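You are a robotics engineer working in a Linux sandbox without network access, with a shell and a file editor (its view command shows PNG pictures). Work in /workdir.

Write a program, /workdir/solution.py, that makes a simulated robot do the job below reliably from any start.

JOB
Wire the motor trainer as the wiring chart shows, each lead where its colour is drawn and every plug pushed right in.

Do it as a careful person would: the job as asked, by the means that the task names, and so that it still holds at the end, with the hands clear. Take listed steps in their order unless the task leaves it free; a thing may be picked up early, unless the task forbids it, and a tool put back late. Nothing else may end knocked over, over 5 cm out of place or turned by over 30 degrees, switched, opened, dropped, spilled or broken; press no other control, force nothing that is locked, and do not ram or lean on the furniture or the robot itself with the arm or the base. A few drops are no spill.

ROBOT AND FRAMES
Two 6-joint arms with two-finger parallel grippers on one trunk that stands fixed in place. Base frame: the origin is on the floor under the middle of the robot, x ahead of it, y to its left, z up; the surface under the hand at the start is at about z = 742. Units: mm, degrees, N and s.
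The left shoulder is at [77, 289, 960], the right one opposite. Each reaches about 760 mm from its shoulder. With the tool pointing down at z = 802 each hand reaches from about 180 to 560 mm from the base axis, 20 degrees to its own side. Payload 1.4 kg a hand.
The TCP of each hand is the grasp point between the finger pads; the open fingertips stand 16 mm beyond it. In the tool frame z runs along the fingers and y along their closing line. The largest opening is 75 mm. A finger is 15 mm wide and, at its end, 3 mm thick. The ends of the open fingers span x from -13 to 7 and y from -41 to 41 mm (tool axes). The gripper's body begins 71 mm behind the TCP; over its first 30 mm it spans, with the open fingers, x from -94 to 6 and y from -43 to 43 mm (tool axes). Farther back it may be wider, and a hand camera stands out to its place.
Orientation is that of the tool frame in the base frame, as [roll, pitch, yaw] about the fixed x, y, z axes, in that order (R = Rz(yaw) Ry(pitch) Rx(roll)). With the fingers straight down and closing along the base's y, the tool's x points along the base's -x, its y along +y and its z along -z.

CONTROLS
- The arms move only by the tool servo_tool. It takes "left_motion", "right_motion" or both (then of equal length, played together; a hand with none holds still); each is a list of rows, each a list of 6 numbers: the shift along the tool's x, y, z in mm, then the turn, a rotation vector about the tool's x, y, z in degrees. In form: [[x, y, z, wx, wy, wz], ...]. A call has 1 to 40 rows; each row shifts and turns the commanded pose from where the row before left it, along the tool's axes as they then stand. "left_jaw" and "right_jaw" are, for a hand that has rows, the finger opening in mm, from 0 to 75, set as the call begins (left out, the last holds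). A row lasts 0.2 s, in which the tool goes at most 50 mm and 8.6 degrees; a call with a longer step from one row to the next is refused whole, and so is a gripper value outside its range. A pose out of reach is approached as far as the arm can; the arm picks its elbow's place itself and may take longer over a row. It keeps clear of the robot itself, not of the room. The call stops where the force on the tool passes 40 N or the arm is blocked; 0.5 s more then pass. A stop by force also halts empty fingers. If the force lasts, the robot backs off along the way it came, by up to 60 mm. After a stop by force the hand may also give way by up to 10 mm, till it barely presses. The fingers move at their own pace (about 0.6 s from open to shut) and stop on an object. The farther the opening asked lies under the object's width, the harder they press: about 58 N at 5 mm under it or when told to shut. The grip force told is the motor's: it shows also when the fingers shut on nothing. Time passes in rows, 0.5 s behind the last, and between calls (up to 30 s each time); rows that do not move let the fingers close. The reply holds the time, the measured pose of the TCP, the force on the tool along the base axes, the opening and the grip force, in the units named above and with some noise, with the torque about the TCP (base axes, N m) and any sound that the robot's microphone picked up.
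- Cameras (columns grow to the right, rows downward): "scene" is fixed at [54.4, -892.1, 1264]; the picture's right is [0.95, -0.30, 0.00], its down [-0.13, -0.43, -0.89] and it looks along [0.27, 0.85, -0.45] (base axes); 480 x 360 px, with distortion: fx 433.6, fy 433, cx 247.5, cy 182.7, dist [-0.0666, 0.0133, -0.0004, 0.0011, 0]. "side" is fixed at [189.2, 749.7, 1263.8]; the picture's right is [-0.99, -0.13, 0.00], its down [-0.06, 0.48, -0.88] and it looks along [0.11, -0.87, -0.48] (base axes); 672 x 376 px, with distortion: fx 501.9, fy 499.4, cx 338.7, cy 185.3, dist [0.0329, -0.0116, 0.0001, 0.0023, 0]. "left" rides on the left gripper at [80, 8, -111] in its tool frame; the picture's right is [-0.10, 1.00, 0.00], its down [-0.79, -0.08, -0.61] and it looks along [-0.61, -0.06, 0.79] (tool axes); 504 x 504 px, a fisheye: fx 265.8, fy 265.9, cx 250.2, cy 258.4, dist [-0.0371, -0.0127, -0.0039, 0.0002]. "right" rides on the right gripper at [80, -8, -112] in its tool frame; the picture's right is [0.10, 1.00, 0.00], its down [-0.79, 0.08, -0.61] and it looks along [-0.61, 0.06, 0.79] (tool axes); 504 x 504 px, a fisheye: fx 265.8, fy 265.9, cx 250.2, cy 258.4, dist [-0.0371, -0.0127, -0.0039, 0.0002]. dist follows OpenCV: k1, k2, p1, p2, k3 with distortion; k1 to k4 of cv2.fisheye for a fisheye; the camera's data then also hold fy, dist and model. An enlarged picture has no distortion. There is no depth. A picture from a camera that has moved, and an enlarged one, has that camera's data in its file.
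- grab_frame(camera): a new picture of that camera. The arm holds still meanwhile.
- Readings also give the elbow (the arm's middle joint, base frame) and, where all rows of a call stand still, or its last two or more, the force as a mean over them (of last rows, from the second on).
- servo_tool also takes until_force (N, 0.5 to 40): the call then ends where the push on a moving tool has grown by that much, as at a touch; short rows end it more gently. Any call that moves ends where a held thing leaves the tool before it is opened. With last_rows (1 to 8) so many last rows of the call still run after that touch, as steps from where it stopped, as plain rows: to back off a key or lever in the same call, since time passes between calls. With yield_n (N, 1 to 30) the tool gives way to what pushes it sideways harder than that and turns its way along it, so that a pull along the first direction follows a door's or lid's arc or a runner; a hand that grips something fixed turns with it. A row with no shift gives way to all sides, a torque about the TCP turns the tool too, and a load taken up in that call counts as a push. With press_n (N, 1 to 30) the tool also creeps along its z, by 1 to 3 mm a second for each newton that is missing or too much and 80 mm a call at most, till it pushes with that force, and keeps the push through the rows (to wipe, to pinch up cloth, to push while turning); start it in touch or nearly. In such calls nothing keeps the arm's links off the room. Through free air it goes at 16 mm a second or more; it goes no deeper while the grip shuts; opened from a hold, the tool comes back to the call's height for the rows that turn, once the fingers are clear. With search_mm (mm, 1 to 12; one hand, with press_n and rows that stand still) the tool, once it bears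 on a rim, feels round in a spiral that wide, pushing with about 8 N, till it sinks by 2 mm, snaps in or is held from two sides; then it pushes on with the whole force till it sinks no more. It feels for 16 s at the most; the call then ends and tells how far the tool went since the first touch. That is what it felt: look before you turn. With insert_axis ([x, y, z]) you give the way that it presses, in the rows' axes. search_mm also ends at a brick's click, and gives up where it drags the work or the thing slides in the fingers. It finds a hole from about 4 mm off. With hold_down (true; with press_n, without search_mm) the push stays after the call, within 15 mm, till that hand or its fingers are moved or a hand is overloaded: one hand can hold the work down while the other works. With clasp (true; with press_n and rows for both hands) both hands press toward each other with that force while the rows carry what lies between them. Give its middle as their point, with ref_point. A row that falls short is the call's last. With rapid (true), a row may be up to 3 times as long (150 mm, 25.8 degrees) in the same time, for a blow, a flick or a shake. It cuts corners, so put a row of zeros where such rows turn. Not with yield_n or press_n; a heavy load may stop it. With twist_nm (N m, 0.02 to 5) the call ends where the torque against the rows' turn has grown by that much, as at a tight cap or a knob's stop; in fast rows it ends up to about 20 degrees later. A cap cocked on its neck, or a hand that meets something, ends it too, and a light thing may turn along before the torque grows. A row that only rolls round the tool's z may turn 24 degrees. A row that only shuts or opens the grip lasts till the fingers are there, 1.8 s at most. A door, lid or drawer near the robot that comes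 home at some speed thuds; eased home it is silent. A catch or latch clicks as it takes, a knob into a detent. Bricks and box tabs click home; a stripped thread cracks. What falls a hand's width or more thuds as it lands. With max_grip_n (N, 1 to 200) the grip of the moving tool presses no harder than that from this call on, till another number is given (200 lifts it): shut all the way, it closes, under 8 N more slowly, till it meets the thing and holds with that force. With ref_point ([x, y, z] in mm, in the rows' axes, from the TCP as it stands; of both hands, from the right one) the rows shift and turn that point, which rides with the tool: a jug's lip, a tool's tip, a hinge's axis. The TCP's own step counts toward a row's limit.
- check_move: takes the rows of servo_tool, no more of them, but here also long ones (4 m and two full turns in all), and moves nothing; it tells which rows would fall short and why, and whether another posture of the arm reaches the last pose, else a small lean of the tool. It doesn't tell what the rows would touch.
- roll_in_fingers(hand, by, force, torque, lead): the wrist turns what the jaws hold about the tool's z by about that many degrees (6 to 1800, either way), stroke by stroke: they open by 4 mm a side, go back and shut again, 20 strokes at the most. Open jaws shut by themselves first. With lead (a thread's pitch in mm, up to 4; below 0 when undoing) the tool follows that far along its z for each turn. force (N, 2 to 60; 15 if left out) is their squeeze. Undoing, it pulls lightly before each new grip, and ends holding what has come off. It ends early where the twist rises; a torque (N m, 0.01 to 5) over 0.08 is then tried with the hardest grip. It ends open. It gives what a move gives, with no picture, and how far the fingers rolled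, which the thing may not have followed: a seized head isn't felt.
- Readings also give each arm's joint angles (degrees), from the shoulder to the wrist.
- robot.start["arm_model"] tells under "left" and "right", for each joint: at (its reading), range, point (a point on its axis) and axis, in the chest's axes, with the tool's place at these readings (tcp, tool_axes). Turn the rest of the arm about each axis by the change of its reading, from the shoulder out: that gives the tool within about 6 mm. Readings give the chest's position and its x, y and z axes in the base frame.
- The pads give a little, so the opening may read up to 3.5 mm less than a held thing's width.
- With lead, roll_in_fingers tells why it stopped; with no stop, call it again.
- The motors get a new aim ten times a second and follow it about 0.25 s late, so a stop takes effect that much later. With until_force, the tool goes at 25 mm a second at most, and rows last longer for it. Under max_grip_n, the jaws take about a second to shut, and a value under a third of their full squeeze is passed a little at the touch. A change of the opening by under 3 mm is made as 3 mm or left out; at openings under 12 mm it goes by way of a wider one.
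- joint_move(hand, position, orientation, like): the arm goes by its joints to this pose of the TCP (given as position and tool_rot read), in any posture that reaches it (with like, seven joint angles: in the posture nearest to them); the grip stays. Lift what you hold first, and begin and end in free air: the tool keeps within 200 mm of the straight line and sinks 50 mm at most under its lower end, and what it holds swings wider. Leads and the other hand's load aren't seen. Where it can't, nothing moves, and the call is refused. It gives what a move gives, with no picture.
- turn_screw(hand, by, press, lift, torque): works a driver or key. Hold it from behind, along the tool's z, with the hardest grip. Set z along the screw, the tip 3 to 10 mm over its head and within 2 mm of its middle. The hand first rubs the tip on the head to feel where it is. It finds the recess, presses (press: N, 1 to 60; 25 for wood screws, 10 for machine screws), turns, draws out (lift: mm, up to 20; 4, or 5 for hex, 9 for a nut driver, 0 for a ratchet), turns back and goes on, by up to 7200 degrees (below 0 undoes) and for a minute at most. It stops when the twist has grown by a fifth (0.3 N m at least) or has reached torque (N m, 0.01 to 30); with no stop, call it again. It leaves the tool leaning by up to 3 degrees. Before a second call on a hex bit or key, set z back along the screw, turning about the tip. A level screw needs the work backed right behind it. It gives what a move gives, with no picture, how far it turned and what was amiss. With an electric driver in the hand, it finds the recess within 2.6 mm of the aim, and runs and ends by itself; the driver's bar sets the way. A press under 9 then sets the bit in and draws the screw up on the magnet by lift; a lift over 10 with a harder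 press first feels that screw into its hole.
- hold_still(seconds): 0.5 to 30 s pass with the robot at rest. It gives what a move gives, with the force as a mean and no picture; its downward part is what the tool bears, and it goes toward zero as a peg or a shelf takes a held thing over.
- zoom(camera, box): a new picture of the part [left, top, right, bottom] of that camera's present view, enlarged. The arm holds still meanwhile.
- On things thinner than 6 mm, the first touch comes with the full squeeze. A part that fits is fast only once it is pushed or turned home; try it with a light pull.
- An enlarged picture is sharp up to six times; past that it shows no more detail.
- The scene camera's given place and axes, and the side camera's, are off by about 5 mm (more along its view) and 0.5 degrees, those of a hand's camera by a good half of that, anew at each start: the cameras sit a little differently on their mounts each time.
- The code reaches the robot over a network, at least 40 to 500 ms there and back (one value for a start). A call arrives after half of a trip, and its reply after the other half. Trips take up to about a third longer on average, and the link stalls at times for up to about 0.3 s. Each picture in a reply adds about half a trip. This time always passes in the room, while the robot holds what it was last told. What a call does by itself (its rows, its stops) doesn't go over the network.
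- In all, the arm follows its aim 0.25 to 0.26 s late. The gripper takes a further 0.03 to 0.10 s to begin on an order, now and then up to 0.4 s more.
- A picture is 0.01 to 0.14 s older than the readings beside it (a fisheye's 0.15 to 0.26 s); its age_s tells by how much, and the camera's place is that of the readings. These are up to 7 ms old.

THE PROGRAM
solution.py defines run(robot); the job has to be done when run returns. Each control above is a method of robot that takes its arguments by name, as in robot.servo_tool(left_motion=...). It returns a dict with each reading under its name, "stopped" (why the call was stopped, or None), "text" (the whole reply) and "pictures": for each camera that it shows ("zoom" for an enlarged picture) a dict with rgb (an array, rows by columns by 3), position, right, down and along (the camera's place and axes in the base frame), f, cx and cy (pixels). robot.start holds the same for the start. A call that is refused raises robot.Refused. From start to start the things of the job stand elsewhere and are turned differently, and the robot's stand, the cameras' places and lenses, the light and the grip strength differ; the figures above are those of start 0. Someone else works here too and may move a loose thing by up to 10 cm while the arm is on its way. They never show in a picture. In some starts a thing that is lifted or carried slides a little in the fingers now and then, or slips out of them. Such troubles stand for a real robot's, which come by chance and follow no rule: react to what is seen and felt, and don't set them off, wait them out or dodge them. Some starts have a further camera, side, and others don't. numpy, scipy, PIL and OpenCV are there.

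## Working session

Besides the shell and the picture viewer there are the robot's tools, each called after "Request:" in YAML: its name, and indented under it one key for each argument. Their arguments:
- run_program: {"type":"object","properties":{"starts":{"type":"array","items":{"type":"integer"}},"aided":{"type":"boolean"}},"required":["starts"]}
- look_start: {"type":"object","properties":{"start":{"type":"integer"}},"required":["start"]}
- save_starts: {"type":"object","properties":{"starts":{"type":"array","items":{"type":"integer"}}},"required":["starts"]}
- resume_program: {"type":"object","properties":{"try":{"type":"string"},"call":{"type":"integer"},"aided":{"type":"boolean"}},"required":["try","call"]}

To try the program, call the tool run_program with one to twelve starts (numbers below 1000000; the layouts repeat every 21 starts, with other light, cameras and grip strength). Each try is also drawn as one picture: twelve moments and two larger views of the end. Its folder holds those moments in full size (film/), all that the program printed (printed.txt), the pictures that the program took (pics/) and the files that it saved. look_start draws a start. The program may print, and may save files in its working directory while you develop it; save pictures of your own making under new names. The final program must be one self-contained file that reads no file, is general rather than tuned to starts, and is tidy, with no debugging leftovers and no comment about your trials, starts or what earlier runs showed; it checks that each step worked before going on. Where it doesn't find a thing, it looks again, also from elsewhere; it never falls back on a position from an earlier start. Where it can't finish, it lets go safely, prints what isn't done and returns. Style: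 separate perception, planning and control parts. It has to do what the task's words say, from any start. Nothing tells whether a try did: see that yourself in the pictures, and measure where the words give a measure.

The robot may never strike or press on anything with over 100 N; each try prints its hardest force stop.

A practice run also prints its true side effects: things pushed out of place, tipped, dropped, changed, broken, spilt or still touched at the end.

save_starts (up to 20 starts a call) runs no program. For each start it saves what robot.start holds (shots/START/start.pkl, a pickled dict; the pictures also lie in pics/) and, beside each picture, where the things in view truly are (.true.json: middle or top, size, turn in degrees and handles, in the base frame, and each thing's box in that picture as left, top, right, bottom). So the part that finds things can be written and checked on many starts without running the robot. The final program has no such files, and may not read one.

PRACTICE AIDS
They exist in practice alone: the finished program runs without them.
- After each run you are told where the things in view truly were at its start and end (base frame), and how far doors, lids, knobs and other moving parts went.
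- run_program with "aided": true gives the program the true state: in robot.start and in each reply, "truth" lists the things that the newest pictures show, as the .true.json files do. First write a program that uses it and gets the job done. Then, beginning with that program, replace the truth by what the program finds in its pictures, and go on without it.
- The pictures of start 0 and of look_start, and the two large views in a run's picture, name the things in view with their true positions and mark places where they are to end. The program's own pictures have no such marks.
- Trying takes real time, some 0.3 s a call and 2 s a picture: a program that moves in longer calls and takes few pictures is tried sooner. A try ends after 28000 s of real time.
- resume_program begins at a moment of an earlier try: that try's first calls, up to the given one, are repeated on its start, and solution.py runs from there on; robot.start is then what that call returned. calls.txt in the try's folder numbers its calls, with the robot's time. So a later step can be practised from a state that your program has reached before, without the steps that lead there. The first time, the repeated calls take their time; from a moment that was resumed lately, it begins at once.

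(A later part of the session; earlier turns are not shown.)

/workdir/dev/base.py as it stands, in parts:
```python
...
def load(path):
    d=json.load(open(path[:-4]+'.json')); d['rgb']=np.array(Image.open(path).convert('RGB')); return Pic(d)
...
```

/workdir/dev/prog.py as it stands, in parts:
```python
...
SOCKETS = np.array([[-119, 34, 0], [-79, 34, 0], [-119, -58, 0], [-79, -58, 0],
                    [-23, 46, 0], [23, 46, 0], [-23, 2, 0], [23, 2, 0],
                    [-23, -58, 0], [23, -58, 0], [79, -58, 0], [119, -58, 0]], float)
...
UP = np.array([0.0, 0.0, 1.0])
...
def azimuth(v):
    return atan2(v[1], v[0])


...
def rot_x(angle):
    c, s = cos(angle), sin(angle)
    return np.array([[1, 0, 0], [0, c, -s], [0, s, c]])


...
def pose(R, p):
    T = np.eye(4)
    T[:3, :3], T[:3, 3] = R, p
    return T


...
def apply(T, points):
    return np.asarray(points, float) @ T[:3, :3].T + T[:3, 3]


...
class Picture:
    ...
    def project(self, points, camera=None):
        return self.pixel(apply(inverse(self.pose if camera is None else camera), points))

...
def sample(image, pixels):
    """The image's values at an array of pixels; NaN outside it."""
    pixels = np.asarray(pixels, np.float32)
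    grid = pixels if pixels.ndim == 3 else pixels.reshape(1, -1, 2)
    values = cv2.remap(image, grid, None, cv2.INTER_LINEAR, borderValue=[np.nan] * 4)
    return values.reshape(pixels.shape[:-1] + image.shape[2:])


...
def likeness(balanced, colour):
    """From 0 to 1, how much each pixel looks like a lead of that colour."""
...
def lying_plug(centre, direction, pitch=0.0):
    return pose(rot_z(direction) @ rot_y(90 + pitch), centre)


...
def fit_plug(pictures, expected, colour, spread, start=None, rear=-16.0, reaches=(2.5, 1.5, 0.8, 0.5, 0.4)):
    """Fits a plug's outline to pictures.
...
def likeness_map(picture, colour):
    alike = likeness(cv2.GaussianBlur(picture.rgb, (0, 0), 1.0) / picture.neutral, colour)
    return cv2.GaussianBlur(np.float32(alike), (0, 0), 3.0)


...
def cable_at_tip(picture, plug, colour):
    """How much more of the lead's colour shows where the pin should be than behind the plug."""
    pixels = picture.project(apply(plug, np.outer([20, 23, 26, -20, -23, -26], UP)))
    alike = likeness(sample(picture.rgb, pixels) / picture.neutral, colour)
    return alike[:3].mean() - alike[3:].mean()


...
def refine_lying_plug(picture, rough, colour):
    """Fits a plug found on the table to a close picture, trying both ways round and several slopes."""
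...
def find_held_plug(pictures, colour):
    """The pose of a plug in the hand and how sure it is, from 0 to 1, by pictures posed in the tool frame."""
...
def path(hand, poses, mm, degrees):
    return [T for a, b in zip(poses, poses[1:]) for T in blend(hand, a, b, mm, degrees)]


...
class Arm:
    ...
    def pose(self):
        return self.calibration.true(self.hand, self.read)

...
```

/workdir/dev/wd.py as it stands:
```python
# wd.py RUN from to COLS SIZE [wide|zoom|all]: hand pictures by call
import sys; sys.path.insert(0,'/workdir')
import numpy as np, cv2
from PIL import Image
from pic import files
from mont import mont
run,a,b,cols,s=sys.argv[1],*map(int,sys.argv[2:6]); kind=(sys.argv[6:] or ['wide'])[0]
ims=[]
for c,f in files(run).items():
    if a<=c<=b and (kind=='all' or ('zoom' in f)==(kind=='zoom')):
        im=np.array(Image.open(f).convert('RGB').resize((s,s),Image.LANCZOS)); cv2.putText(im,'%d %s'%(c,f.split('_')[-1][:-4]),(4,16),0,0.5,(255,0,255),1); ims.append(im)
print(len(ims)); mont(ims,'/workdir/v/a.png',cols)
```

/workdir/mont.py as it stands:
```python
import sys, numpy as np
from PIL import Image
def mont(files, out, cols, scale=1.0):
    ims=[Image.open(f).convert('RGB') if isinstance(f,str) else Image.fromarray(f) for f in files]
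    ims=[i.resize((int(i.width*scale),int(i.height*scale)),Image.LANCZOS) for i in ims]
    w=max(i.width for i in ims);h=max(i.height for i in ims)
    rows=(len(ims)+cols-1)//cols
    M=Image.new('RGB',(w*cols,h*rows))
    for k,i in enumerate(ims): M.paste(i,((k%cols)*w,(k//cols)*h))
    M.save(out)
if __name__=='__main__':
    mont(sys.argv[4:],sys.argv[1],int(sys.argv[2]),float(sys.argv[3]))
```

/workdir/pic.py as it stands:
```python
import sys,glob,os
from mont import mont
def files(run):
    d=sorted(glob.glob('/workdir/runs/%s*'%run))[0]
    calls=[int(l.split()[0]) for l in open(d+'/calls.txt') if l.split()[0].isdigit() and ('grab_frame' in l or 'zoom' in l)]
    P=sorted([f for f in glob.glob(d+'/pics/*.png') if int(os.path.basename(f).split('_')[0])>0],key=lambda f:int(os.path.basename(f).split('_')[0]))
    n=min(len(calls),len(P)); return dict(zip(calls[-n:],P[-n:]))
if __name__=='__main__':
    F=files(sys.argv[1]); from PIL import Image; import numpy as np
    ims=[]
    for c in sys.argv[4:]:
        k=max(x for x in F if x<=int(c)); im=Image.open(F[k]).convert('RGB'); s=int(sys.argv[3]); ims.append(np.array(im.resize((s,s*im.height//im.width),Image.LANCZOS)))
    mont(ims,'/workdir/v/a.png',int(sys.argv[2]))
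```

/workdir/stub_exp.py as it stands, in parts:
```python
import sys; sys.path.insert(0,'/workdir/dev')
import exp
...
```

View /workdir/v/a.png

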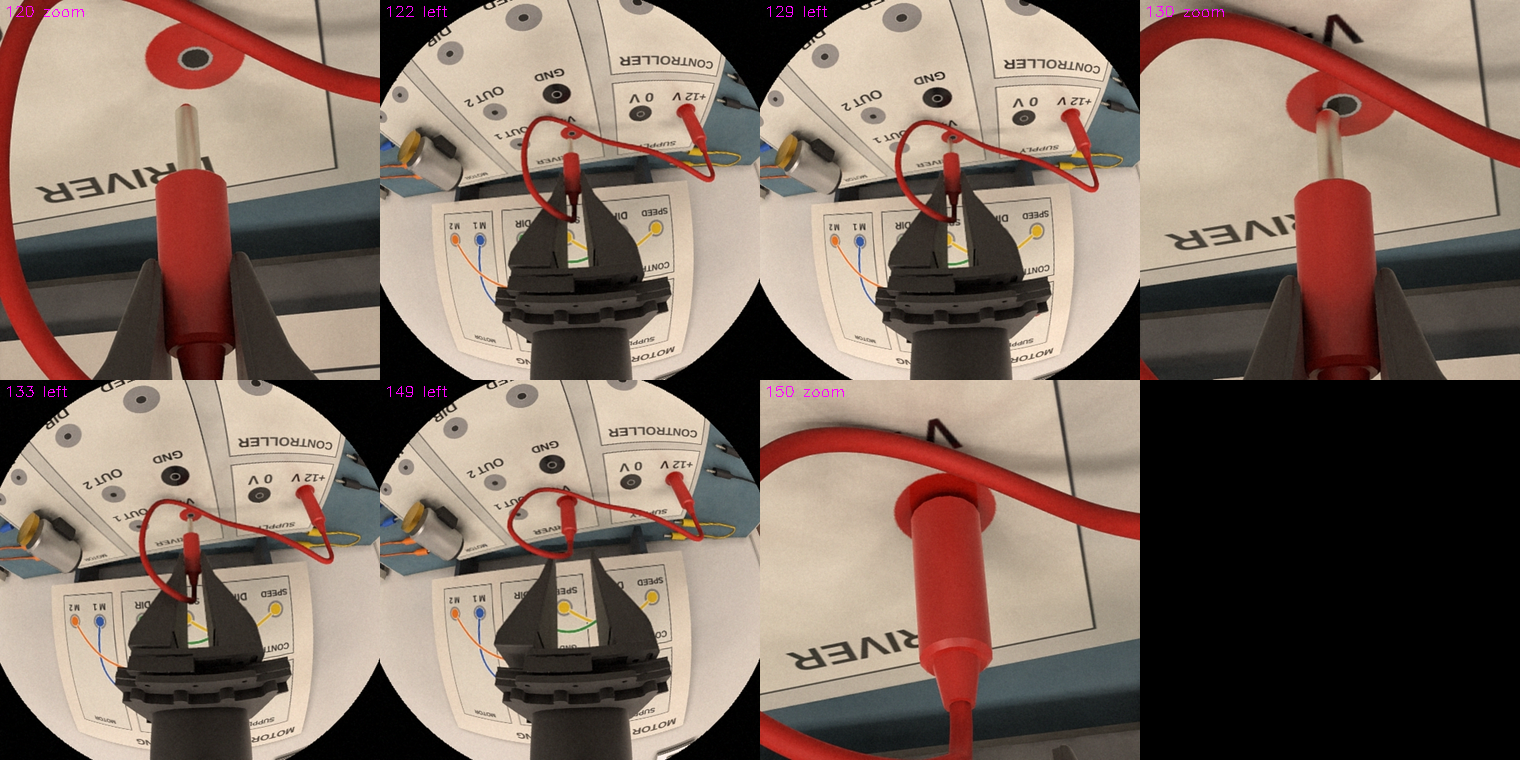

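```bash
cd /workdir; for p in "212 700 713" "214 415 428" "216 294 307" "206 888 900" "208 668 679"; do set -- $p; echo "# $1"; ./lg 059_start$1 $2 $3 | grep -E "tip|SEATED|STOP" | cut -c1-110; done; cat > dev/late.py <<'EOF'
import sys,glob
for d in sorted(glob.glob('/workdir/runs/%s*'%sys.argv[1])):
    tip=None;out=[]
    for l in open(d+'/log.txt'):
        w=l.split()
        if len(w)>2 and w[1]=='tip': tip=w
        if len(w)>2 and w[1]=='lean': n0=int(w[0])
        if len(w)>2 and w[1]=='SEATED': out.append('%d%s:%s'%(int(tip[0])-n0,'' if tip[-1]=='snap' else 'LATE',w[7][:4]))
    print(d[-3:],*out)
EOF
python3 dev/late.py 059
```

```text
# 212
 704 tip [0.3 -1.1 -9.7] [1.1 0.7 6.9] [-0. 1. 1. 0. -0. 0.] None
 705 tip [-0.1 -1.2 -13.1] [0.1 -0.2 13.6] [-0. 3. 1. -0. 0. 0.] None
 706 tip [0. -2.2 -15. ] [-0.5 -1.7 18.4] [-0. 5. 3. -0. 1. 0.] None
 707 tip [-0.6 -1.6 -15.8] [0.5 -0.8 19.9] [-0. 5. 3. -0. 1. -0.] snap
 713 SEATED green 9 snap True rise 2.24 True []
# 214
 416 tip [-0.6 -0.2 -5.7] [-0.1 -0.2 5.1] [-0. 1. 1. -0. -0. -0.] None
 417 tip [-0.8 -0.3 -12.2] [-0.8 0.3 11.8] [-0. 3. 2. -0. -1. -0.] None
 418 tip [-1.9 -0.4 -15.1] [-0.8 -2. 15.9] [-0. 4. 2. 0. -1. -0.] None
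 419 tip [-1.7 -0.5 -15.6] [-0.5 -0.5 17. ] [0. 4. 3. -0. -1. -0.] None
 420 tip [-1.6 -0.8 -15.8] [-1.5 -1.7 16.6] [0. 5. 2. 0. -1. -0.] None
 421 tip [-1.7 -0.8 -16.6] [0.4 0. 18.3] [0. 5. 3. 0. -1. -0.] None
 422 tip [-2.2 -1. -17. ] [-1.4 -0.7 21.7] [0. 6. 3. 0. -1. -0.] snap
 428 SEATED green 9 snap True rise 2.69 True []
# 216
 296 tip [-1.3 0.2 -7.8] [-0.7 1. 3.2] [-0. 1. 1. -0. -0. -0.] None
 297 tip [-2.2 -0.5 -12.3] [2. -1.8 12.1] [-0. 3. 2. -1. -1. -0.] None
 298 tip [-2.6 -0.1 -14.2] [-1.1 2.3 16.9] [-0. 5. 3. -2. -1. -0.] None
 299 tip [-2.2 0.6 -14.6] [-3.5 2.4 17.7] [-0. 5. 4. -2. -1. -0.] None
 300 tip [-2.2 0.5 -14.8] [-0.6 1.6 17.8] [-0. 5. 4. -2. -1. -0.] None
 301 tip [-2. 0.5 -16.3] [-1.8 1.9 20.3] [-0. 6. 4. -2. -2. -0.] snap
 307 SEATED black 6 snap True rise 1.68 True []
# 206
 890 tip [1.3 -2.3 -4. ] [0.2 -0.3 4.4] [0. 3. -1. 1. 0. -0.] None
 891 tip [1.7 -3.6 -6.8] [2.4 0.5 11. ] [0. 5. -0. 1. 1. -0.] None
 892 tip [0.9 -3.4 -8.2] [0.5 0.4 18.6] [-0. 7. 2. 0. 2. -0.] None
 893 tip [0.5 -2.9 -9. ] [-2.2 -1.6 17.7] [0. 7. 2. -0. 3. 0.] None
 894 tip [1.5 -5.3 -17.5] [-0.1 -0.8 14.7] [0. 6. 2. 0. 2. 0.] snap
 900 SEATED orange 7 snap True rise 0.93 True []
# 208
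 671 tip [-0.8 -0.2 -6.9] [-0.8 -1.3 5.3] [-1. 1. 0. 0. -0. -0.] None
 672 tip [-0.8 -1.8 -10.1] [-0.4 -0.2 13.3] [-0. 3. 2. -0. -0. -0.] None
 673 tip [-0.9 -2.8 -14.7] [0.8 -1.4 17.1] [-0. 3. 2. 1. -0. -0.] snap
 679 SEATED orange 11 snap True rise 0.96 True []
205 3:0.26 2:0.31 3:0.34 3:0.18 1LATE:0.45 1:0.76 1:0.46 4:0.87 1LATE:0.06 2:-0.0 1:0.06 1:0.22
206 3:0.69 1:-0.2 4:0.72 1:0.01 2:0.31 1:0.09 1:-0.0 3:-0.3 4:0.43 4:None 1:0.49 1:0.12 1:0.63 3:0.93
207 2:0.21 1:0.54 1:-0.3 1:-0.4 1:-0.0 1:0.02 1:0.09 1:0.19 1:-0.2 2:0.15 3:0.25 1LATE:0.13 1LATE:0.58 1LATE:0.69
208 1LATE:0.07 2:0.13 4:-0.5 2:-0.2 1:0.02 1:0.14 1:0.61 3:0.03 2:0.38 1:0.28 1:0.96 1:0.52
209 2:0.44 5:0.44 3:-0.3 1:-0.0 4:-0.0 1:-0.0 1:0.38 4:0.32 5:-0.2 2:-0.1 4:0.62 2:0.44
210 1:0.35 1:0.4 4:-0.0 1:0.56 1:0.04 1:0.24 3:-0.7 4:-0.1 2:0.22 2:0.63 1:0.1 3:-0.0
211 4:0.1 4:0.2 2:-0.1 1LATE:0.4 2:-0.1 1:-0.0 1:0.3 6:None 3:0.12 1:0.08 3:0.87 4:-0.1
212 1:-0.0 1:0.38 1:-0.5 5:0.27 4:0.35 1:0.05 7LATE:None 1LATE:0.46 2:2.24 3:-0.2 1LATE:0.45 1:0.22 2:0.68 1:-0.5 1:0.2
213 4:-0.4 1LATE:0.45 2:-0.2 2:-0.1 1:0.28 1LATE:-0.0 2:-0.1 3:-0.1 2:0.09 2:0.45 2:0.27 4:0.76 1:0.28 1:0.19
214 3:-0.0 4:0.55 3:-0.5 4:0.2 1:-0.0 1LATE:-0.3 5:2.69 1:0.05 1:0.08 1:0.38 3:-0.3 1:0.2 2:None
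215 1LATE:0.15 5LATE:1.86 5:0.82 4:-0.1 1:0.08 1:0.45 1:-0.2 1:0.15 1:-0.0 1:0.26 5:0.08 1:0.05 1:None
216 2:0.9 2:0.2 3:0.49 4:1.68 2:None 1:0.54 2:0.28 1:0.34 4:0.27 1:0.25 2:0.07 4:-0.3 1:-0.0
```

```bash
cd /workdir/dev; cat > rz.py <<'EOF'
# rz.py RUN:from:to:socket ...: the rise close-ups of a socket
import sys,glob,pickle; sys.path.insert(0,'/workdir'); sys.path.insert(0,'/workdir/dev')
import prog; from prog import *
from mont import mont
ims=[]
for a in sys.argv[1:]:
    run,lo,hi,s=a.split(':'); n=0
    for f in sorted(glob.glob('/workdir/runs/%s/fits/d*_rise.pkl'%run)):
        c=int(f.split('/d')[-1][:4])
        if int(lo)<=c<=int(hi) and n<4:
            d=pickle.load(open(f,'rb'))
            if d['a'][0]!=int(s): continue
            p=d['pic']; u=p.project(SOCKETS[int(s)]+5*UP); h=130; x,y=np.int32(np.clip(u,h,p.rgb.shape[0]-h))
            im=cv2.resize(p.rgb[y-h:y+h,x-h:x+h],(330,330),interpolation=cv2.INTER_CUBIC); cv2.putText(im,'%s:%d'%(run[-3:],c),(4,16),0,0.5,(255,0,255),1); ims.append(im); n+=1
mont(ims,'/workdir/v/a.png',4)
EOF
python3 rz.py 059_start212:713:740:9 059_start214:428:452:9 059_start216:307:332:6
```

```text
(no output)
```

View /workdir/v/a.png

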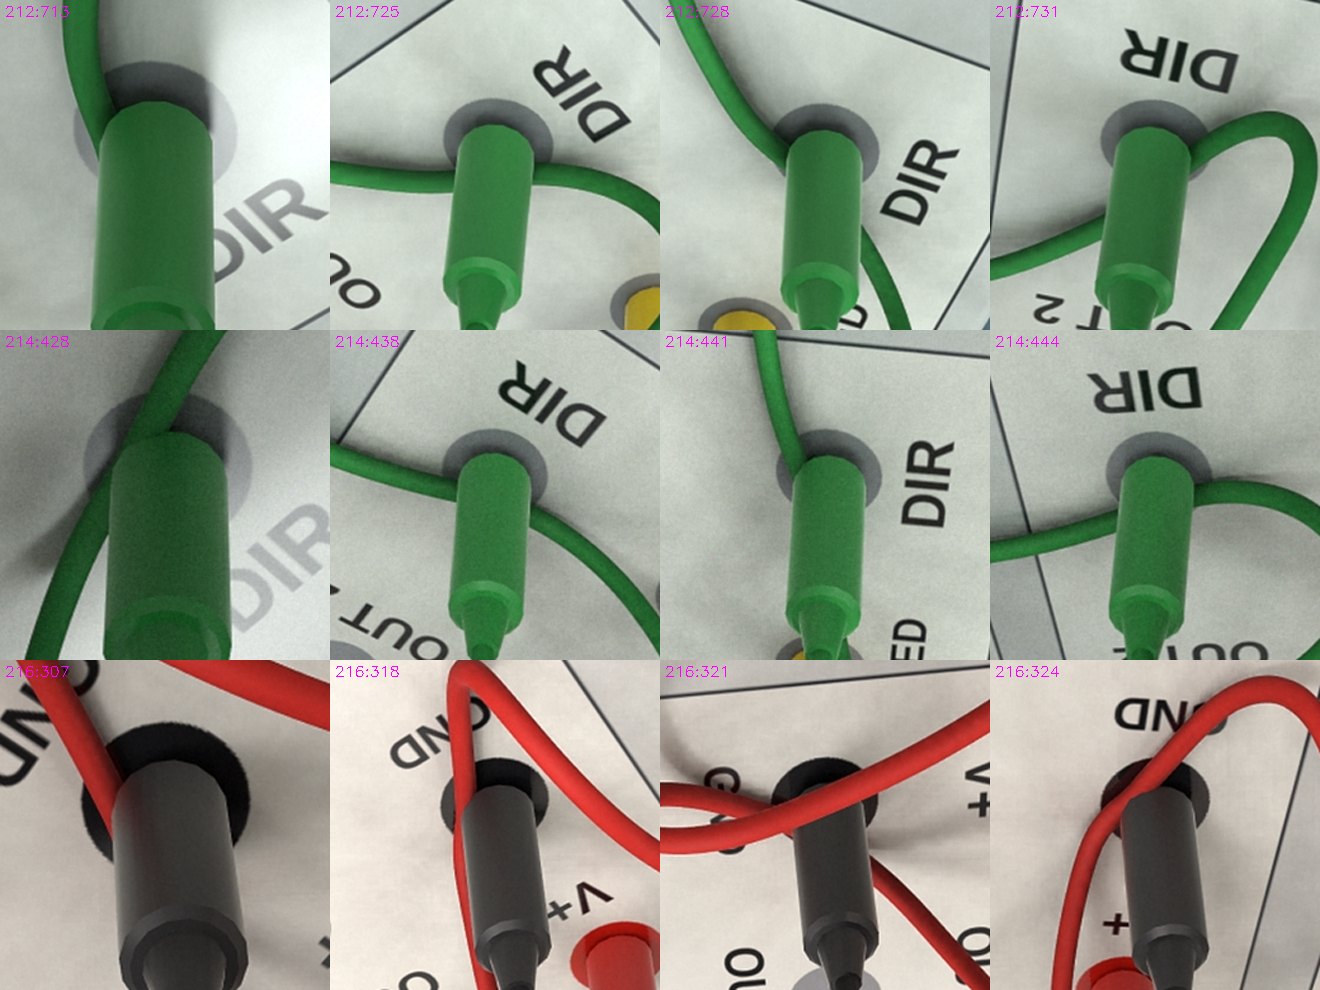

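```bash
cd /workdir; grep -E "SETBACK|tight route" runs/059_*/log.txt | sed 's/runs.059_start//; s/.log.txt: */ /; s/  */ /g' | cut -c1-110; ./lg 059_start206 725 753 | grep -vE "desc|scan|pitches|held |push" | cut -c1-150; ./lg 059_start212 815 836 | grep -vE "desc|scan|pitches|held |push" | cut -c1-150; ls runs/059_start206/ck runs/059_start212/ck | tr '\n' ' '
```

```text
206 539 SETBACK the blue plug can't be reached
206 751 tight route -3.23 9.0
206 751 SETBACK there is no free way
206 763 SETBACK the orange plug can't be reached
207 223 SETBACK no wall is in reach
207 224 tight route -3.23 9.0
207 561 SETBACK the blue plug lies under another lead
207 727 SETBACK the orange plug can't be reached
208 370 SETBACK the arm met something on its way
208 376 SETBACK the arm met something on its way
212 669 SETBACK no loose green plug is in sight
212 745 SETBACK the plug doesn't come out
212 786 SETBACK the plug isn't between the fingers
212 822 tight route 6.98 9.0
212 834 tight route -3.23 9.0
212 834 SETBACK there is no free way
212 1221 SETBACK the plug isn't where it was seen
213 450 SETBACK the green plug lies under another lead
213 510 SETBACK the plug isn't between the fingers
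213 656 SETBACK no loose blue plug is in sight
215 177 tight route -3.23 9.0
215 177 SETBACK there is no free way
215 225 SETBACK no loose red plug is in sight
215 595 SETBACK the plug isn't between the fingers
215 618 SETBACK the green plug lies under another lead
216 352 SETBACK the plug can't be made out in the fingers
 727 holds 1.91 for 12.04 facing 127.33 [-4.2 -0.3 -8.2] sure 0.98
 727 PIVOT 1.91 to 16 [179.6 -10. 41.9]
 730 loose 11.5 7.4
 740 holds 9.98 for 15.59 facing 127.33 [-4.2 -0.2 -8.6] sure 1.0
 743 holds 9.66 for 9.98 facing 27.34 [-4.7 -0.3 -8. ] sure 0.92
 746 holds 45.32 for 9.66 facing 117.33 [0.6 -0.6 3.5] sure 0.52
 746 ALOFT
 751 lag 2.31 923.86 926.14
 751 tight route -3.23 9.0
 751 SETBACK there is no free way
 822 holds 20.77 for 21.36 facing -0.15 [-3.9 0.4 0.6] sure 0.57
 822 tight route 6.98 9.0
 825 holds 11.08 for 21.36 facing 109.85 [-6.9 -0.1 -4.5] sure 0.69
 828 holds -1.43 for 21.36 facing 29.86 [-4.8 -0.2 -1.9] sure 0.38
 828 ALOFT
 834 lag 11.56 914.31 925.9
 834 tight route -3.23 9.0
 834 SETBACK there is no free way
runs/059_start206/ck: 0025.pkl 0040.pkl 0052.pkl 0078.pkl 0094.pkl 0113.pkl 0137.pkl 0151.pkl 0166.pkl 0193.pkl 0209.pkl 0221.pkl 0245.pkl 0259.pkl 0271.pkl 0295.pkl 0308.pkl 0320.pkl 0343.pkl 0362.pkl 0381.pkl 0405.pkl 0421.pkl 0433.pkl 0459.pkl 0473.pkl 0486.pkl 0513.pkl 0539.pkl 0559.pkl 0597.pkl 0610.pkl 0627.pkl 0651.pkl 0665.pkl 0678.pkl 0701.pkl 0714.pkl 0756.pkl 0763.pkl 0781.pkl 0805.pkl 0818.pkl 0838.pkl 0908.pkl  runs/059_start212/ck: 0025.pkl 0040.pkl 0055.pkl 0079.pkl 0095.pkl 0113.pkl 0137.pkl 0156.pkl 0169.pkl 0193.pkl 0209.pkl 0225.pkl 0246.pkl 0299.pkl 0313.pkl 0325.pkl 0351.pkl 0364.pkl 0377.pkl 0401.pkl 0416.pkl 0428.pkl 0448.pkl 0478.pkl 0506.pkl 0535.pkl 0576.pkl 0592.pkl 0605.pkl 0630.pkl 0675.pkl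 0696.pkl 0747.pkl 0788.pkl 0806.pkl 0839.pkl 0853.pkl 0890.pkl 0924.pkl 0938.pkl 0951.pkl 0975.pkl 0991.pkl 1018.pkl 1049.pkl 1063.pkl 1079.pkl 1103.pkl 1119.pkl 1132.pkl 1167.pkl 1199.pkl 1221.pkl 1239.pkl 1253.pkl 1269.pkl 1292.pkl 
```

```bash
cd /workdir; cat src/a_geometry.py
```

```text
"""Wires the motor trainer as its chart shows.

Each plug is pinched near its rear end, swung pin-down in a light grip against a wall of the
trainer, lined up over its socket by the hand's camera and pushed in until it snaps home.

Units are mm, degrees and N. Poses are 4 x 4 matrices. The panel frame lies in the middle of
the trainer's top: x to the right, y away from the robot, z up.
"""
import contextlib
import copy
import functools
import itertools
import re
from dataclasses import dataclass

import cv2
import numpy as np
from scipy.optimize import least_squares, linear_sum_assignment
from scipy.spatial.transform import Rotation

# ---------------------------------------------------------------------------------------------
# Dimensions of the things
# ---------------------------------------------------------------------------------------------

TABLE_Z = 742.0
PANEL_Z = 792.0
PANEL_HALF = np.array([145.0, 99.0])
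SOCKET_NAMES = ["+12 V", "0 V", "controller SPEED", "controller DIR", "V+", "OUT 1",
                "GND", "OUT 2", "driver SPEED", "driver DIR", "M 1", "M 2"]
SOCKETS = np.array([[-119, 34, 0], [-79, 34, 0], [-119, -58, 0], [-79, -58, 0],
                    [-23, 46, 0], [23, 46, 0], [-23, 2, 0], [23, 2, 0],
                    [-23, -58, 0], [23, -58, 0], [79, -58, 0], [119, -58, 0]], float)
SOCKET_RADIUS = 9.0
PRINTED_FRAMES = np.array([[-138.82, -59.16, 1.18, 90.82], [-138.82, -59.16, -91.78, -6.19],
                           [-45.82, 47.82, -90.78, 90.82], [60.19, 137.82, -90.78, 90.82]])

LEAD_LENGTH = 360.0  # between the plugs' middles, at the most
PIN_LENGTH = 16.0
PLUG_RADIUS = 6.0

UP = np.array([0.0, 0.0, 1.0])


# ---------------------------------------------------------------------------------------------
# Geometry
# ---------------------------------------------------------------------------------------------

def norm(v):
    return np.linalg.norm(v, axis=-1)


def unit(v):
    v = np.asarray(v, float)
    return v / (norm(v)[..., None] + 1e-12)


def sin(angle):
    return np.sin(np.radians(angle))


def cos(angle):
    return np.cos(np.radians(angle))


def atan2(y, x):
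    return np.degrees(np.arctan2(y, x))


def wrap(angle):
    return (angle + 180) % 360 - 180


def azimuth(v):
    return atan2(v[1], v[0])


def heading(angle):
    return np.array([cos(angle), sin(angle), 0.0])


def rot_x(angle):
    c, s = cos(angle), sin(angle)
    return np.array([[1, 0, 0], [0, c, -s], [0, s, c]])


def rot_y(angle):
    c, s = cos(angle), sin(angle)
    return np.array([[c, 0, s], [0, 1, 0], [-s, 0, c]])


def rot_z(angle):
    c, s = cos(angle), sin(angle)
    return np.array([[c, -s, 0], [s, c, 0], [0, 0, 1]])


def rot(vector):
    return cv2.Rodrigues(np.radians(np.asarray(vector, float)))[0]


def rot_vector(R):
    return Rotation.from_matrix(R).as_rotvec(degrees=True)


def pose(R, p):
    T = np.eye(4)
    T[:3, :3], T[:3, 3] = R, p
    return T


def inverse(T):
    return pose(T[:3, :3].T, -T[:3, :3].T @ T[:3, 3])


def apply(T, points):
    return np.asarray(points, float) @ T[:3, :3].T + T[:3, 3]


def shifted(T, shift):
    return pose(T[:3, :3], T[:3, 3] + shift)


def step_pose(step):
    """The pose that a shift and a rotation vector stand for."""
    return pose(rot(step[3:6]), step[:3])


def pose_step(T):
    return np.r_[T[:3, 3], rot_vector(T[:3, :3])]


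# ---------------------------------------------------------------------------------------------
# The arms' kinematics
# ---------------------------------------------------------------------------------------------

HANDS = {"left": 1, "right": -1}
UPPER_ARM, FOREARM, WRIST_LINK, ELBOW_OFFSET = 264.0, 252.2, 73.8, 13.77
WRIST_TO_TCP = np.array([44.0, 0.0, 166.4])
JOINT_MIN = np.array([-148.0, -88.0, 25.0, -88.0, 2.0, -118.0])
JOINT_MAX = np.array([173.0, 118.0, 175.0, 88.0, 178.0, 118.0])
JOINT_STIFFNESS = np.array([80.0, 80.0, 80.0, 10.0, 10.0, 10.0])  # N m / rad


def shoulder(hand):
    return np.array([60.0, 300.0 * HANDS[hand], 960.0])


def chain(hand, q):
    """The tool's pose, and a point on and the direction of each joint's axis."""
    s = HANDS[hand]
    R1 = rot_z(-s * q[0])
    p2 = shoulder(hand) + 20 * R1[:, 0]
    p3 = p2 + UPPER_ARM * (R1 @ rot_y(q[1]))[:, 2]
    p4 = p3 + FOREARM * (R1 @ rot_y(q[1] + q[2] - ELBOW_OFFSET))[:, 2]
    R4 = R1 @ rot_y(q[1] + q[2] + q[3])
    p5 = p4 + WRIST_LINK * R4[:, 2]
    R5 = R4 @ rot_x(-s * (q[4] - 90))
    R6 = R5 @ rot_z(-s * q[5])
    points = np.array([shoulder(hand), p2, p3, p4, p5, p5])
    axes = np.array([-s * UP, R1[:, 1], R1[:, 1], R1[:, 1], -s * R4[:, 0], -s * R5[:, 2]])
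    return pose(R6, p5 + R6 @ WRIST_TO_TCP), points, axes


def forward(hand, q):
    return chain(hand, q)[0]


def joints_for(hand, T):
    """Joint angles for a pose of the tool; out of reach, those of the stretched arm."""
    s, R = HANDS[hand], T[:3, :3]
    wrist = T[:3, 3] - R @ WRIST_TO_TCP - shoulder(hand)
    swing = azimuth(wrist)
    M = rot_z(-swing) @ R
    pitch = atan2(M[0, 2], M[2, 2]) % 360
    lean = np.degrees(np.arcsin(np.clip(-M[1, 2], -1, 1)))
    roll = azimuth((rot_y(pitch) @ rot_x(lean)).T @ M[:, 0])
    r = norm(wrist[:2]) - 20 - WRIST_LINK * sin(pitch)
    z = wrist[2] - WRIST_LINK * cos(pitch)
    c = (r * r + z * z - UPPER_ARM ** 2 - FOREARM ** 2) / (2 * UPPER_ARM * FOREARM)
    elbow = np.degrees(np.arccos(np.clip(c, -1, 1)))
    lift = atan2(r, z) - atan2(FOREARM * sin(elbow), UPPER_ARM + FOREARM * cos(elbow))
    elbow += ELBOW_OFFSET
    return np.array([-s * swing, lift, elbow, pitch - lift - elbow, 90 - s * lean, -s * roll])


def joint_margin(q):
    return min((q - JOINT_MIN).min(), (JOINT_MAX - q).min())


def in_range(hand, T, margin=0.0):
    """A pose as it is, or what becomes of it where the joints' ranges end."""
    q = joints_for(hand, T)
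    if joint_margin(q) >= margin:
        return T
    q += max(0.0, JOINT_MIN[2] + margin - q[2]) * np.array([0, -0.5, 1, -0.5, 0, 0])
    return forward(hand, np.clip(q, JOINT_MIN + margin, JOINT_MAX - margin))


def eased(hand, T):
    """A pose at the same place, turned as far as the joints' ranges demand."""
    for _ in range(6):
        T = pose(in_range(hand, T, 8)[:3, :3], T[:3, 3])
    return T


def joint_give(hand, q, point, force, moment=(0, 0, 0)):
    """How far the soft joints have to be commanded ahead to exert a force at a point, and a moment."""
    T, points, axes = chain(hand, q)
    torque = np.cross(axes, apply(T, point) - points) @ force / 1000 + axes @ moment
    return np.degrees(torque / JOINT_STIFFNESS)


def hand_pose(place, facing, tilt=0.0, roll=0.0, point=(0, 0, 0)):
    """The pose that brings a point of the tool to a place.

    The hand faces the way that its camera looks, and tilt leans the fingers that way.
    """
    R = rot_z(facing) @ rot_y(180 - tilt) @ rot_x(roll)
    return pose(R, place - R @ np.asarray(point, float))


def read_pose(reply, hand):
    R = Rotation.from_euler("xyz", reply[hand + "_tool_rot"], degrees=True).as_matrix()
    return pose(R, reply[hand + "_position"])
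```

```bash
cd /workdir; ./lg 059_start208 352 392 | grep -vE "desc|scan|pitches|held " | cut -c1-230; echo; ./lg 059_start207 205 240 | grep -vE "desc|scan|pitches|held |push" | cut -c1-150; cd dev; python3 wd.py 059_start212 425 562 5 320 zoom
```

```text
 356 rise 8 yellow 0.14 0.9 0.93
 356 SEATED yellow 8 snap True rise 0.14 True []
 364 lag 3.48 973.61 977.0
 364 == plug green t=657 {0: 'red', 4: 'red', 1: 'black', 6: 'black', 2: 'yellow', 8: 'yellow'}
 367 mount [2. 0.5 6. ] [-0. 0.2 0. -0.1]
 369 fits green [(([236., -311., 749.]), 92, 2, 0.95), (([278., -309., 749.]), 92, 2, 0.93)]
 369 grasp right [236.2 -310.9 749.1] jaw 30.87 swing -52.29 cost 1.85 facing 84.72
 370 TEXT right hand out of reach, approached as far as the arm can: row 29 (row 29: the arm would meet the robot's body; short by 25.0 mm and 1.0 degrees)
 370 STOP right None [0.1 0.5 0.8] [2.4 0.9 1.4 -0.3 0.2 0. ]
 370 SETBACK the arm met something on its way
 370 == plug green t=677 {0: 'red', 4: 'red', 1: 'black', 6: 'black', 2: 'yellow', 8: 'yellow'}
 373 mount [2.1 0.5 6. ] [-0. 0. 0. -0.]
 375 fits green [(([236., -312., 749.]), 91, 5, 0.89), (([279., -309., 746.]), 91, 3, 0.9)]
 375 grasp right [235.7 -311.6 748.9] jaw 28.0 swing 85.27 cost 2.8 facing -89.29
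 376 TEXT right hand out of reach, approached as far as the arm can: row 31 (row 31: the arm would meet the robot's body; short by 14.0 mm and 0.0 degrees)
 376 STOP right None [0.4 -0.5 1.3] [-1.1 0.5 1.6 0.2 0.1 0. ]
 376 SETBACK the arm met something on its way
 376 == plug green t=695 {0: 'red', 4: 'red', 1: 'black', 6: 'black', 2: 'yellow', 8: 'yellow'}
 379 mount [2.1 0.5 6. ] [-0. 0. 0. -0.]
 381 fits green [(([236., -311., 750.]), 93, -6, 0.89), (([278., -310., 749.]), 94, -3, 0.91)]
 381 grasp right [236.3 -311.4 750.1] jaw 30.86 swing -71.59 cost 4.99 facing -259.24
 384 hover [-0.2 0.2 -0.6 0.5 6.5 -0. ] 0.91 0.97
 388 down [1.2 0.2 -1.9] [0.2 -1.3 4.6]
 390 shut [-1.9 -0.4 -2. ] 11.3 51.0
 391 == picked green t=727 {0: 'red', 4: 'red', 1: 'black', 6: 'black', 2: 'yellow', 8: 'yellow'}
 391 PIVOT -71.59 to 20 [180.1 -70. 41. ]

 206 loose 12.1 6.2
 217 holds 10.32 for 32.96 facing 35.86 [-3.1 -0.7 11.4] sure 0.48
 220 holds 8.82 for 32.96 facing 65.88 [-0.7 -0.9 8.5] sure 0.62
 223 holds 9.31 for 32.96 facing 5.9 [-1.1 -0.6 9.3] sure 0.6
 223 SETBACK no wall is in reach
 224 tight route -3.23 9.0
 226 == plug black t=396 {0: 'red', 4: 'red', 1: 'black'}
 229 fits black []
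 231 fits black []
 233 fits black []
 235 fits black []
 237 fits black []
 239 fits black []
10
```

View /workdir/v/a.png

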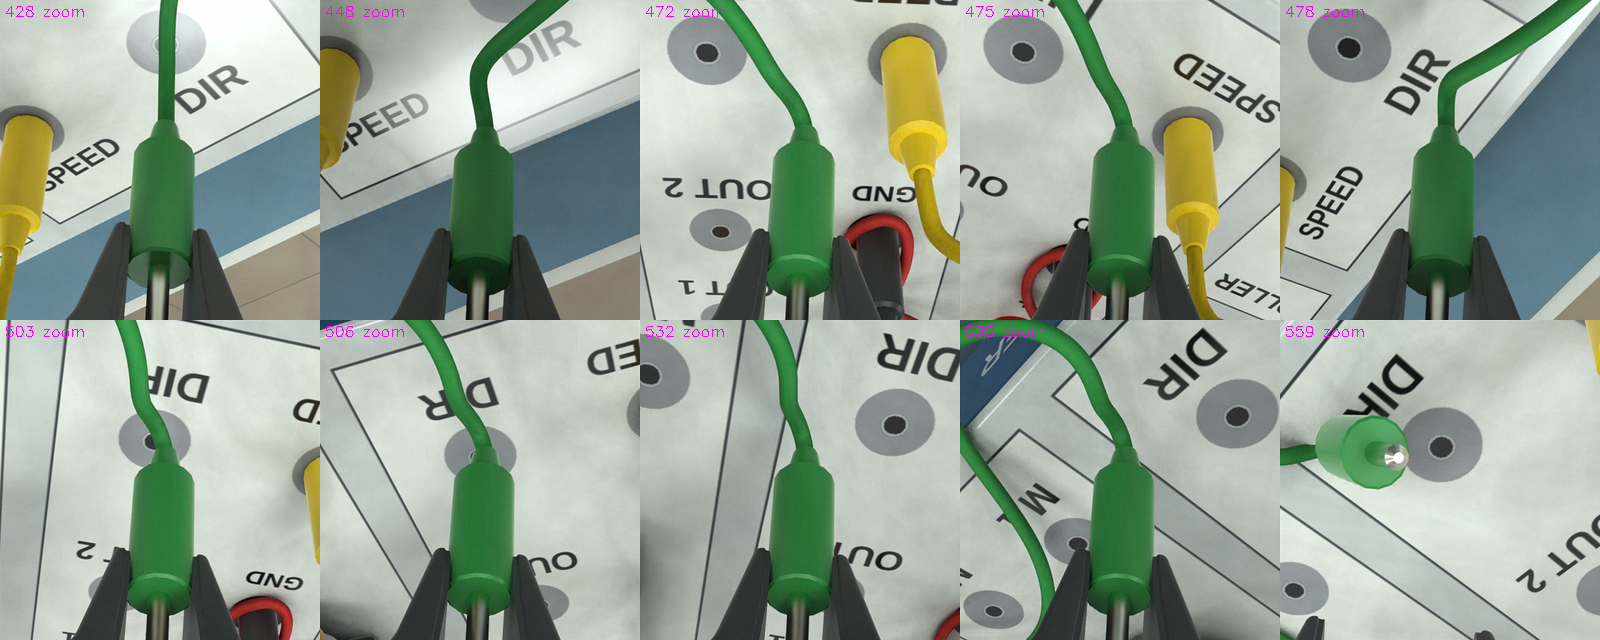

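```bash
cd /workdir; ./lg 059_start212 401 429 | grep -vE "desc|push" | cut -c1-250; cd dev; python3 wd.py 059_start212 401 420 4 400 all
```

```text
 401 lag -3.5 980.47 977.0
 401 == plug green t=620 {0: 'red', 4: 'red', 1: 'black', 6: 'black', 2: 'yellow', 8: 'yellow'}
 404 mount [-2.6 1.6 6. ] [0. -0.1 -0. 0.1]
 404 scan blue [(1.25, ([379., -216.]), 90), (1.25, ([421., -216.]), 90)]
 404 scan orange [(1.24, ([492., -219.]), 75)]
 404 scan green [(1.17, ([336., -203.]), 98), (1.15, ([295., -210.]), 98)]
 405 pitches [(3, 0.32, 0.28), (11, 0.34, 0.21), (19, 0.63, 0.08), (35, 0.53, 0.12), (44, 0.39, 0.0), (55, 0.27, 0.0), (2, 0.86, 0.0), (6, 0.83, 0.0), (26, 0.7, 0.0), (36, 0.58, 0.0), (45, 0
 406 pitches [(5, 0.43, 0.11), (13, 0.33, 0.21), (20, 0.49, 0.35), (35, 0.47, 0.06), (47, 0.36, 0.12), (52, 0.32, 0.0), (2, 0.23, 0.11), (7, 0.27, 0.06), (27, 0.6, 0.0), (34, 0.47, 0.0), (45
 406 fits green [(([335., -203., 750.]), -78, 2, 0.86), (([295., -212., 757.]), 100, 20, 0.49)]
 406 grasp right [335.4 -202.6 750. ] jaw 28.0 swing -51.63 cost 1.32 facing -78.34
 409 hover [-1.4 -0.8 -1.5 0.6 -1.4 -0. ] 0.91 0.99
 413 down [0.5 -0.2 -1.7] [-2.1 -0.8 3.8]
 415 shut [-1.3 -0.4 -1.7] 11.2 59.9
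 416 == picked green t=648 {0: 'red', 4: 'red', 1: 'black', 6: 'black', 2: 'yellow', 8: 'yellow'}
 416 PIVOT -51.63 to 20 [180.1 -80. 41. ]
 419 loose 11.6 8.6
 428 held -20 -8.95 [-7.6 -0.3 5.4] 0.56 [0. 0.3]
 428 held -4 13.41 [-3.4 -0.2 -8.9] 0.91 [0.4 0.9]
 428 held 12 13.27 [-3.5 -0.2 -8.8] 0.93 [0.4 0.9]
 428 held 28 13.2 [-3.6 -0.2 -8.7] 0.93 [0.4 0.9]
 428 held 44 15.71 [-2.7 -0.2 -8.9] 0.93 [0.4 0.2]
 428 held 60 40.45 [5.2 -0.5 -8.4] 0.8 [0.1 -0. ]
 428 holds 13.27 for 22.64 facing 131.97 [-3.5 -0.2 -8.8] sure 0.87
 428 == present green 9 t=671 {0: 'red', 4: 'red', 1: 'black', 6: 'black', 2: 'yellow', 8: 'yellow'}
5
```

View /workdir/v/a.png

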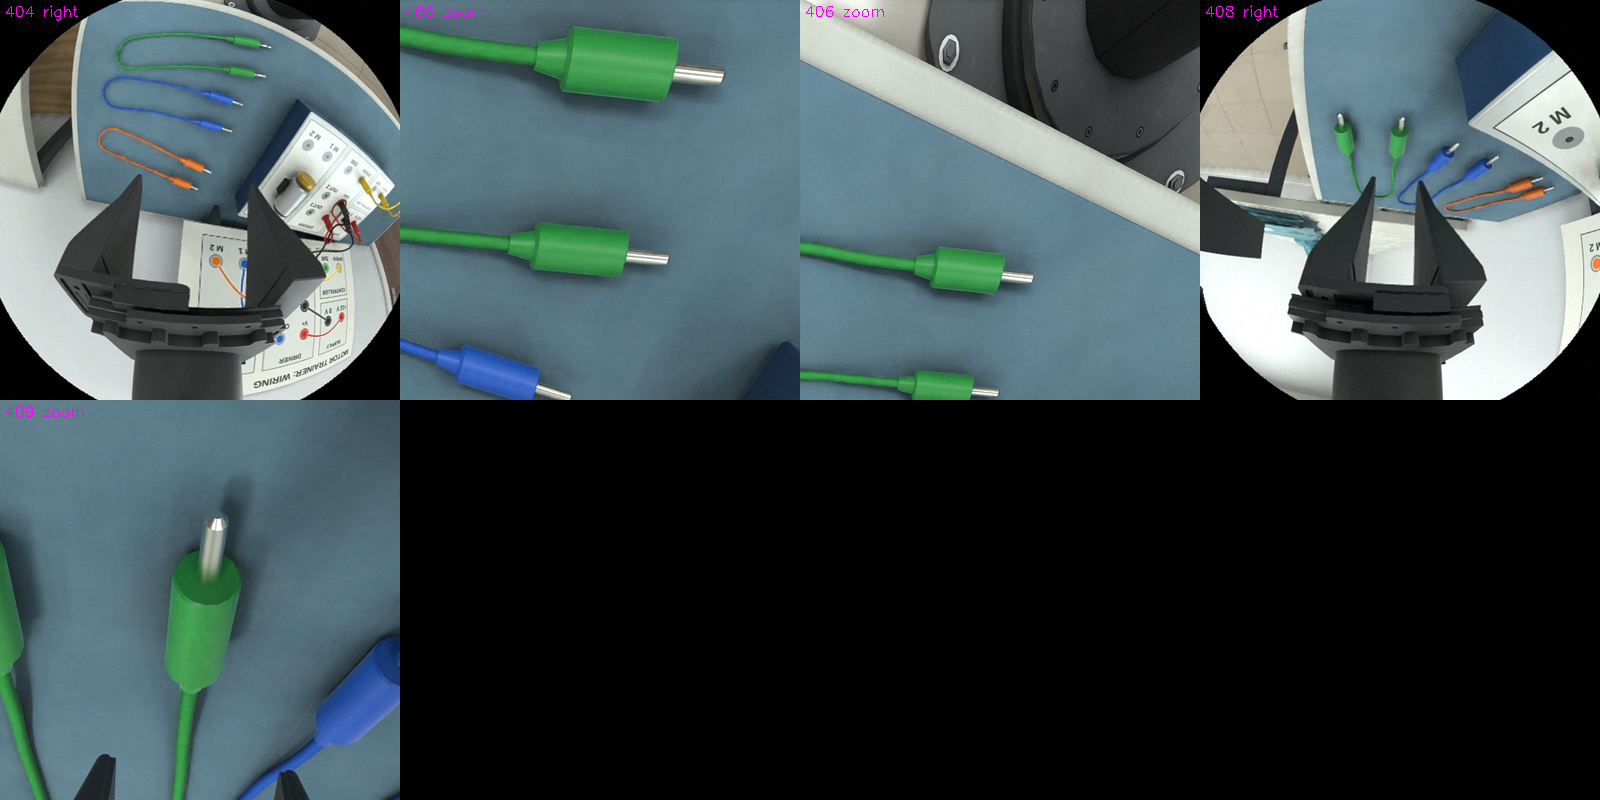

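```bash
cd /workdir/dev; cat > t1.py <<'EOF'
import sys,pickle; sys.path.insert(0,'/workdir'); sys.path.insert(0,'/workdir/dev')
import prog; from prog import *
from mont import mont
from PIL import Image
np.set_printoptions(precision=2,suppress=True)
p,plug=pickle.load(open('/workdir/runs/059_start212/fits/0405.pkl','rb')); p.rgb=np.float32(p.rgb)
print(p.neutral,p.pose[:3,3],plug[:3,3])
rough=lying_plug(np.array([336,-203,748.]),98)
prog.note=print
f=refine_lying_plug(p,rough,'green'); print(f.plug[:3,3],azimuth(f.plug[:3,2]),f.body,f.pin,f.surprise,cable_at_tip(p,f.plug,'green'))
g=fit_plug([p],f.plug@pose(rot_x(180),np.zeros(3)),'green',[1.5,3,3,8,4],reaches=(2,1.2,0.8,0.5)); print(g.plug[:3,3],azimuth(g.plug[:3,2]),g.body,g.pin,g.surprise)
al=likeness_map(p,'green')
ims=[np.array(Image.open('/workdir/runs/059_start212/fits/0405_%d.jpg'%k)) for k in (0,6)]+[np.uint8(np.dstack([al]*3)*255)]
mont([cv2.resize(i,(500,500)) for i in ims],'/workdir/v/a.png',3)
EOF
python3 t1.py
```

```text
[155.85 163.67 164.14] [ 303.48 -261.17 1003.32] [ 335.78 -202.42  748.72]
    pitches [(5, np.float64(0.89), np.float64(0.26)), (11, np.float64(0.8), np.float64(0.17)), (18, np.float64(0.67), np.float64(0.11)), (34, np.float64(0.58), np.float64(0.1)), (44, np.float64(0.39), np.float64(0.0)), (53, np.float64(0.29), np.float64(0.0)), (2, np.float64(0.86), np.float64(0.0)), (6, np.float64(0.83), np.float64(0.0)), (26, np.float64(0.72), np.float64(0.0)), (36, np.float64(0.57), np.float64(0.0)), (45, np.float64(0.55), np.float64(0.0)), (54, np.float64(0.46), np.float64(0.0))]
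[ 335.45 -202.73  749.75] 100.41183818900706 0.8864628820960698 0.2631578947368421 2.9028041998867367 -1.0
[ 335.36 -202.65  750.2 ] -78.61194846224842 0.8478260869565217 0.0 2.0380137654264487
```

View /workdir/v/a.png

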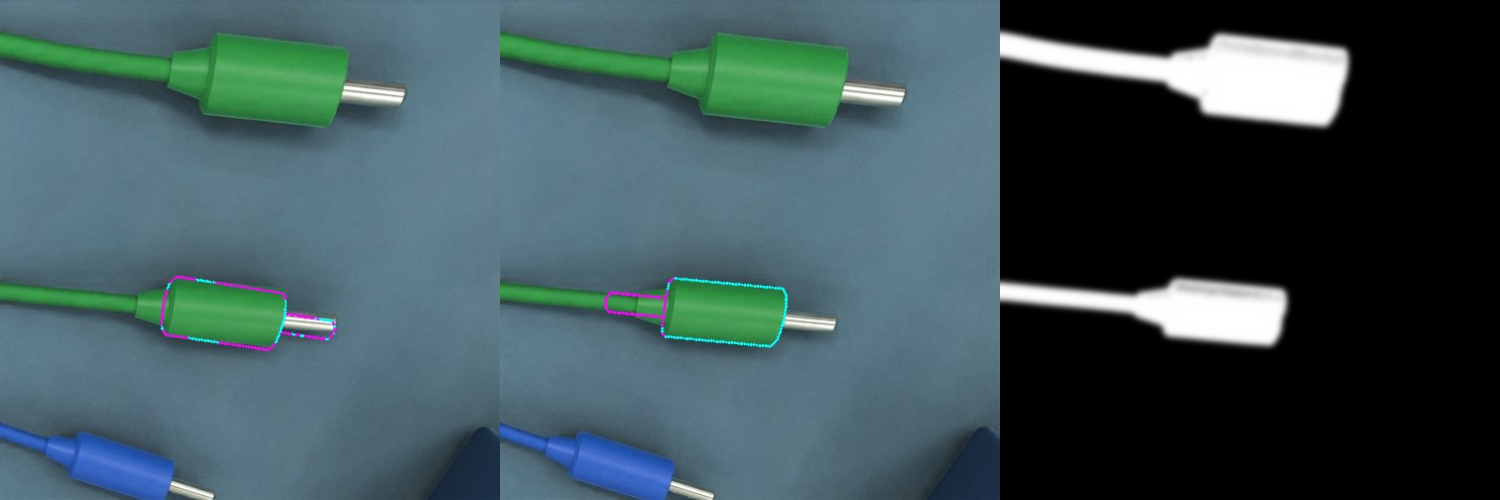

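```bash
cd /workdir/dev; nproc; cat > t2.py <<'EOF'
import sys,pickle,glob; sys.path.insert(0,'/workdir'); sys.path.insert(0,'/workdir/dev')
import prog; from prog import *
from multiprocessing import Pool
cv2.setNumThreads(1)
def f(n):
    d=pickle.load(open(n,'rb')); p=d['pic']; p.rgb=np.float32(p.rgb); c=d['colour']
    plug,sure=find_held_plug([p],c)
    px=p.project(apply(plug,[[0,y,z] for z in range(18,30,2) for y in (-1,0,1)]))
    al=likeness(sample(p.rgb,px)/p.neutral,c)
    return round(float(al.mean()),2),n.split('start')[1][:3]+':'+n.split('/d')[-1][:4],c,round(float(sure),2)
R=sorted(Pool(4).map(f,sorted(glob.glob('/workdir/runs/059*/fits/d*_held.pkl'))),reverse=True)
print(len(R)); [print(*r) for r in R[:24]]
EOF
OMP_NUM_THREADS=1 OPENBLAS_NUM_THREADS=1 timeout 560 python3 t2.py
```

```text
2
235
1.0 215:0330 black 0.46
1.0 212:0535 green 0.7
1.0 212:0478 green 0.91
1.0 212:0472 green 0.67
1.0 212:0448 green 0.87
1.0 212:0428 green 0.87
1.0 209:0418 green 0.32
1.0 206:0378 green 0.36
0.99 212:0532 green 0.71
0.99 212:0503 green 0.7
0.99 212:0475 green 0.67
0.98 212:0506 green 0.67
0.93 205:0671 orange 0.57
0.83 208:0230 black 0.69
0.81 206:0727 orange 0.98
0.76 215:0933 orange 0.59
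0.76 212:0605 green 0.97
0.75 215:0880 orange 0.59
0.66 206:0746 orange 0.69
0.65 214:0625 blue 0.63
0.65 214:0622 blue 1.0
0.65 205:0481 green 0.72
0.64 205:0353 yellow 1.0
0.61 212:0052 red 0.48
```

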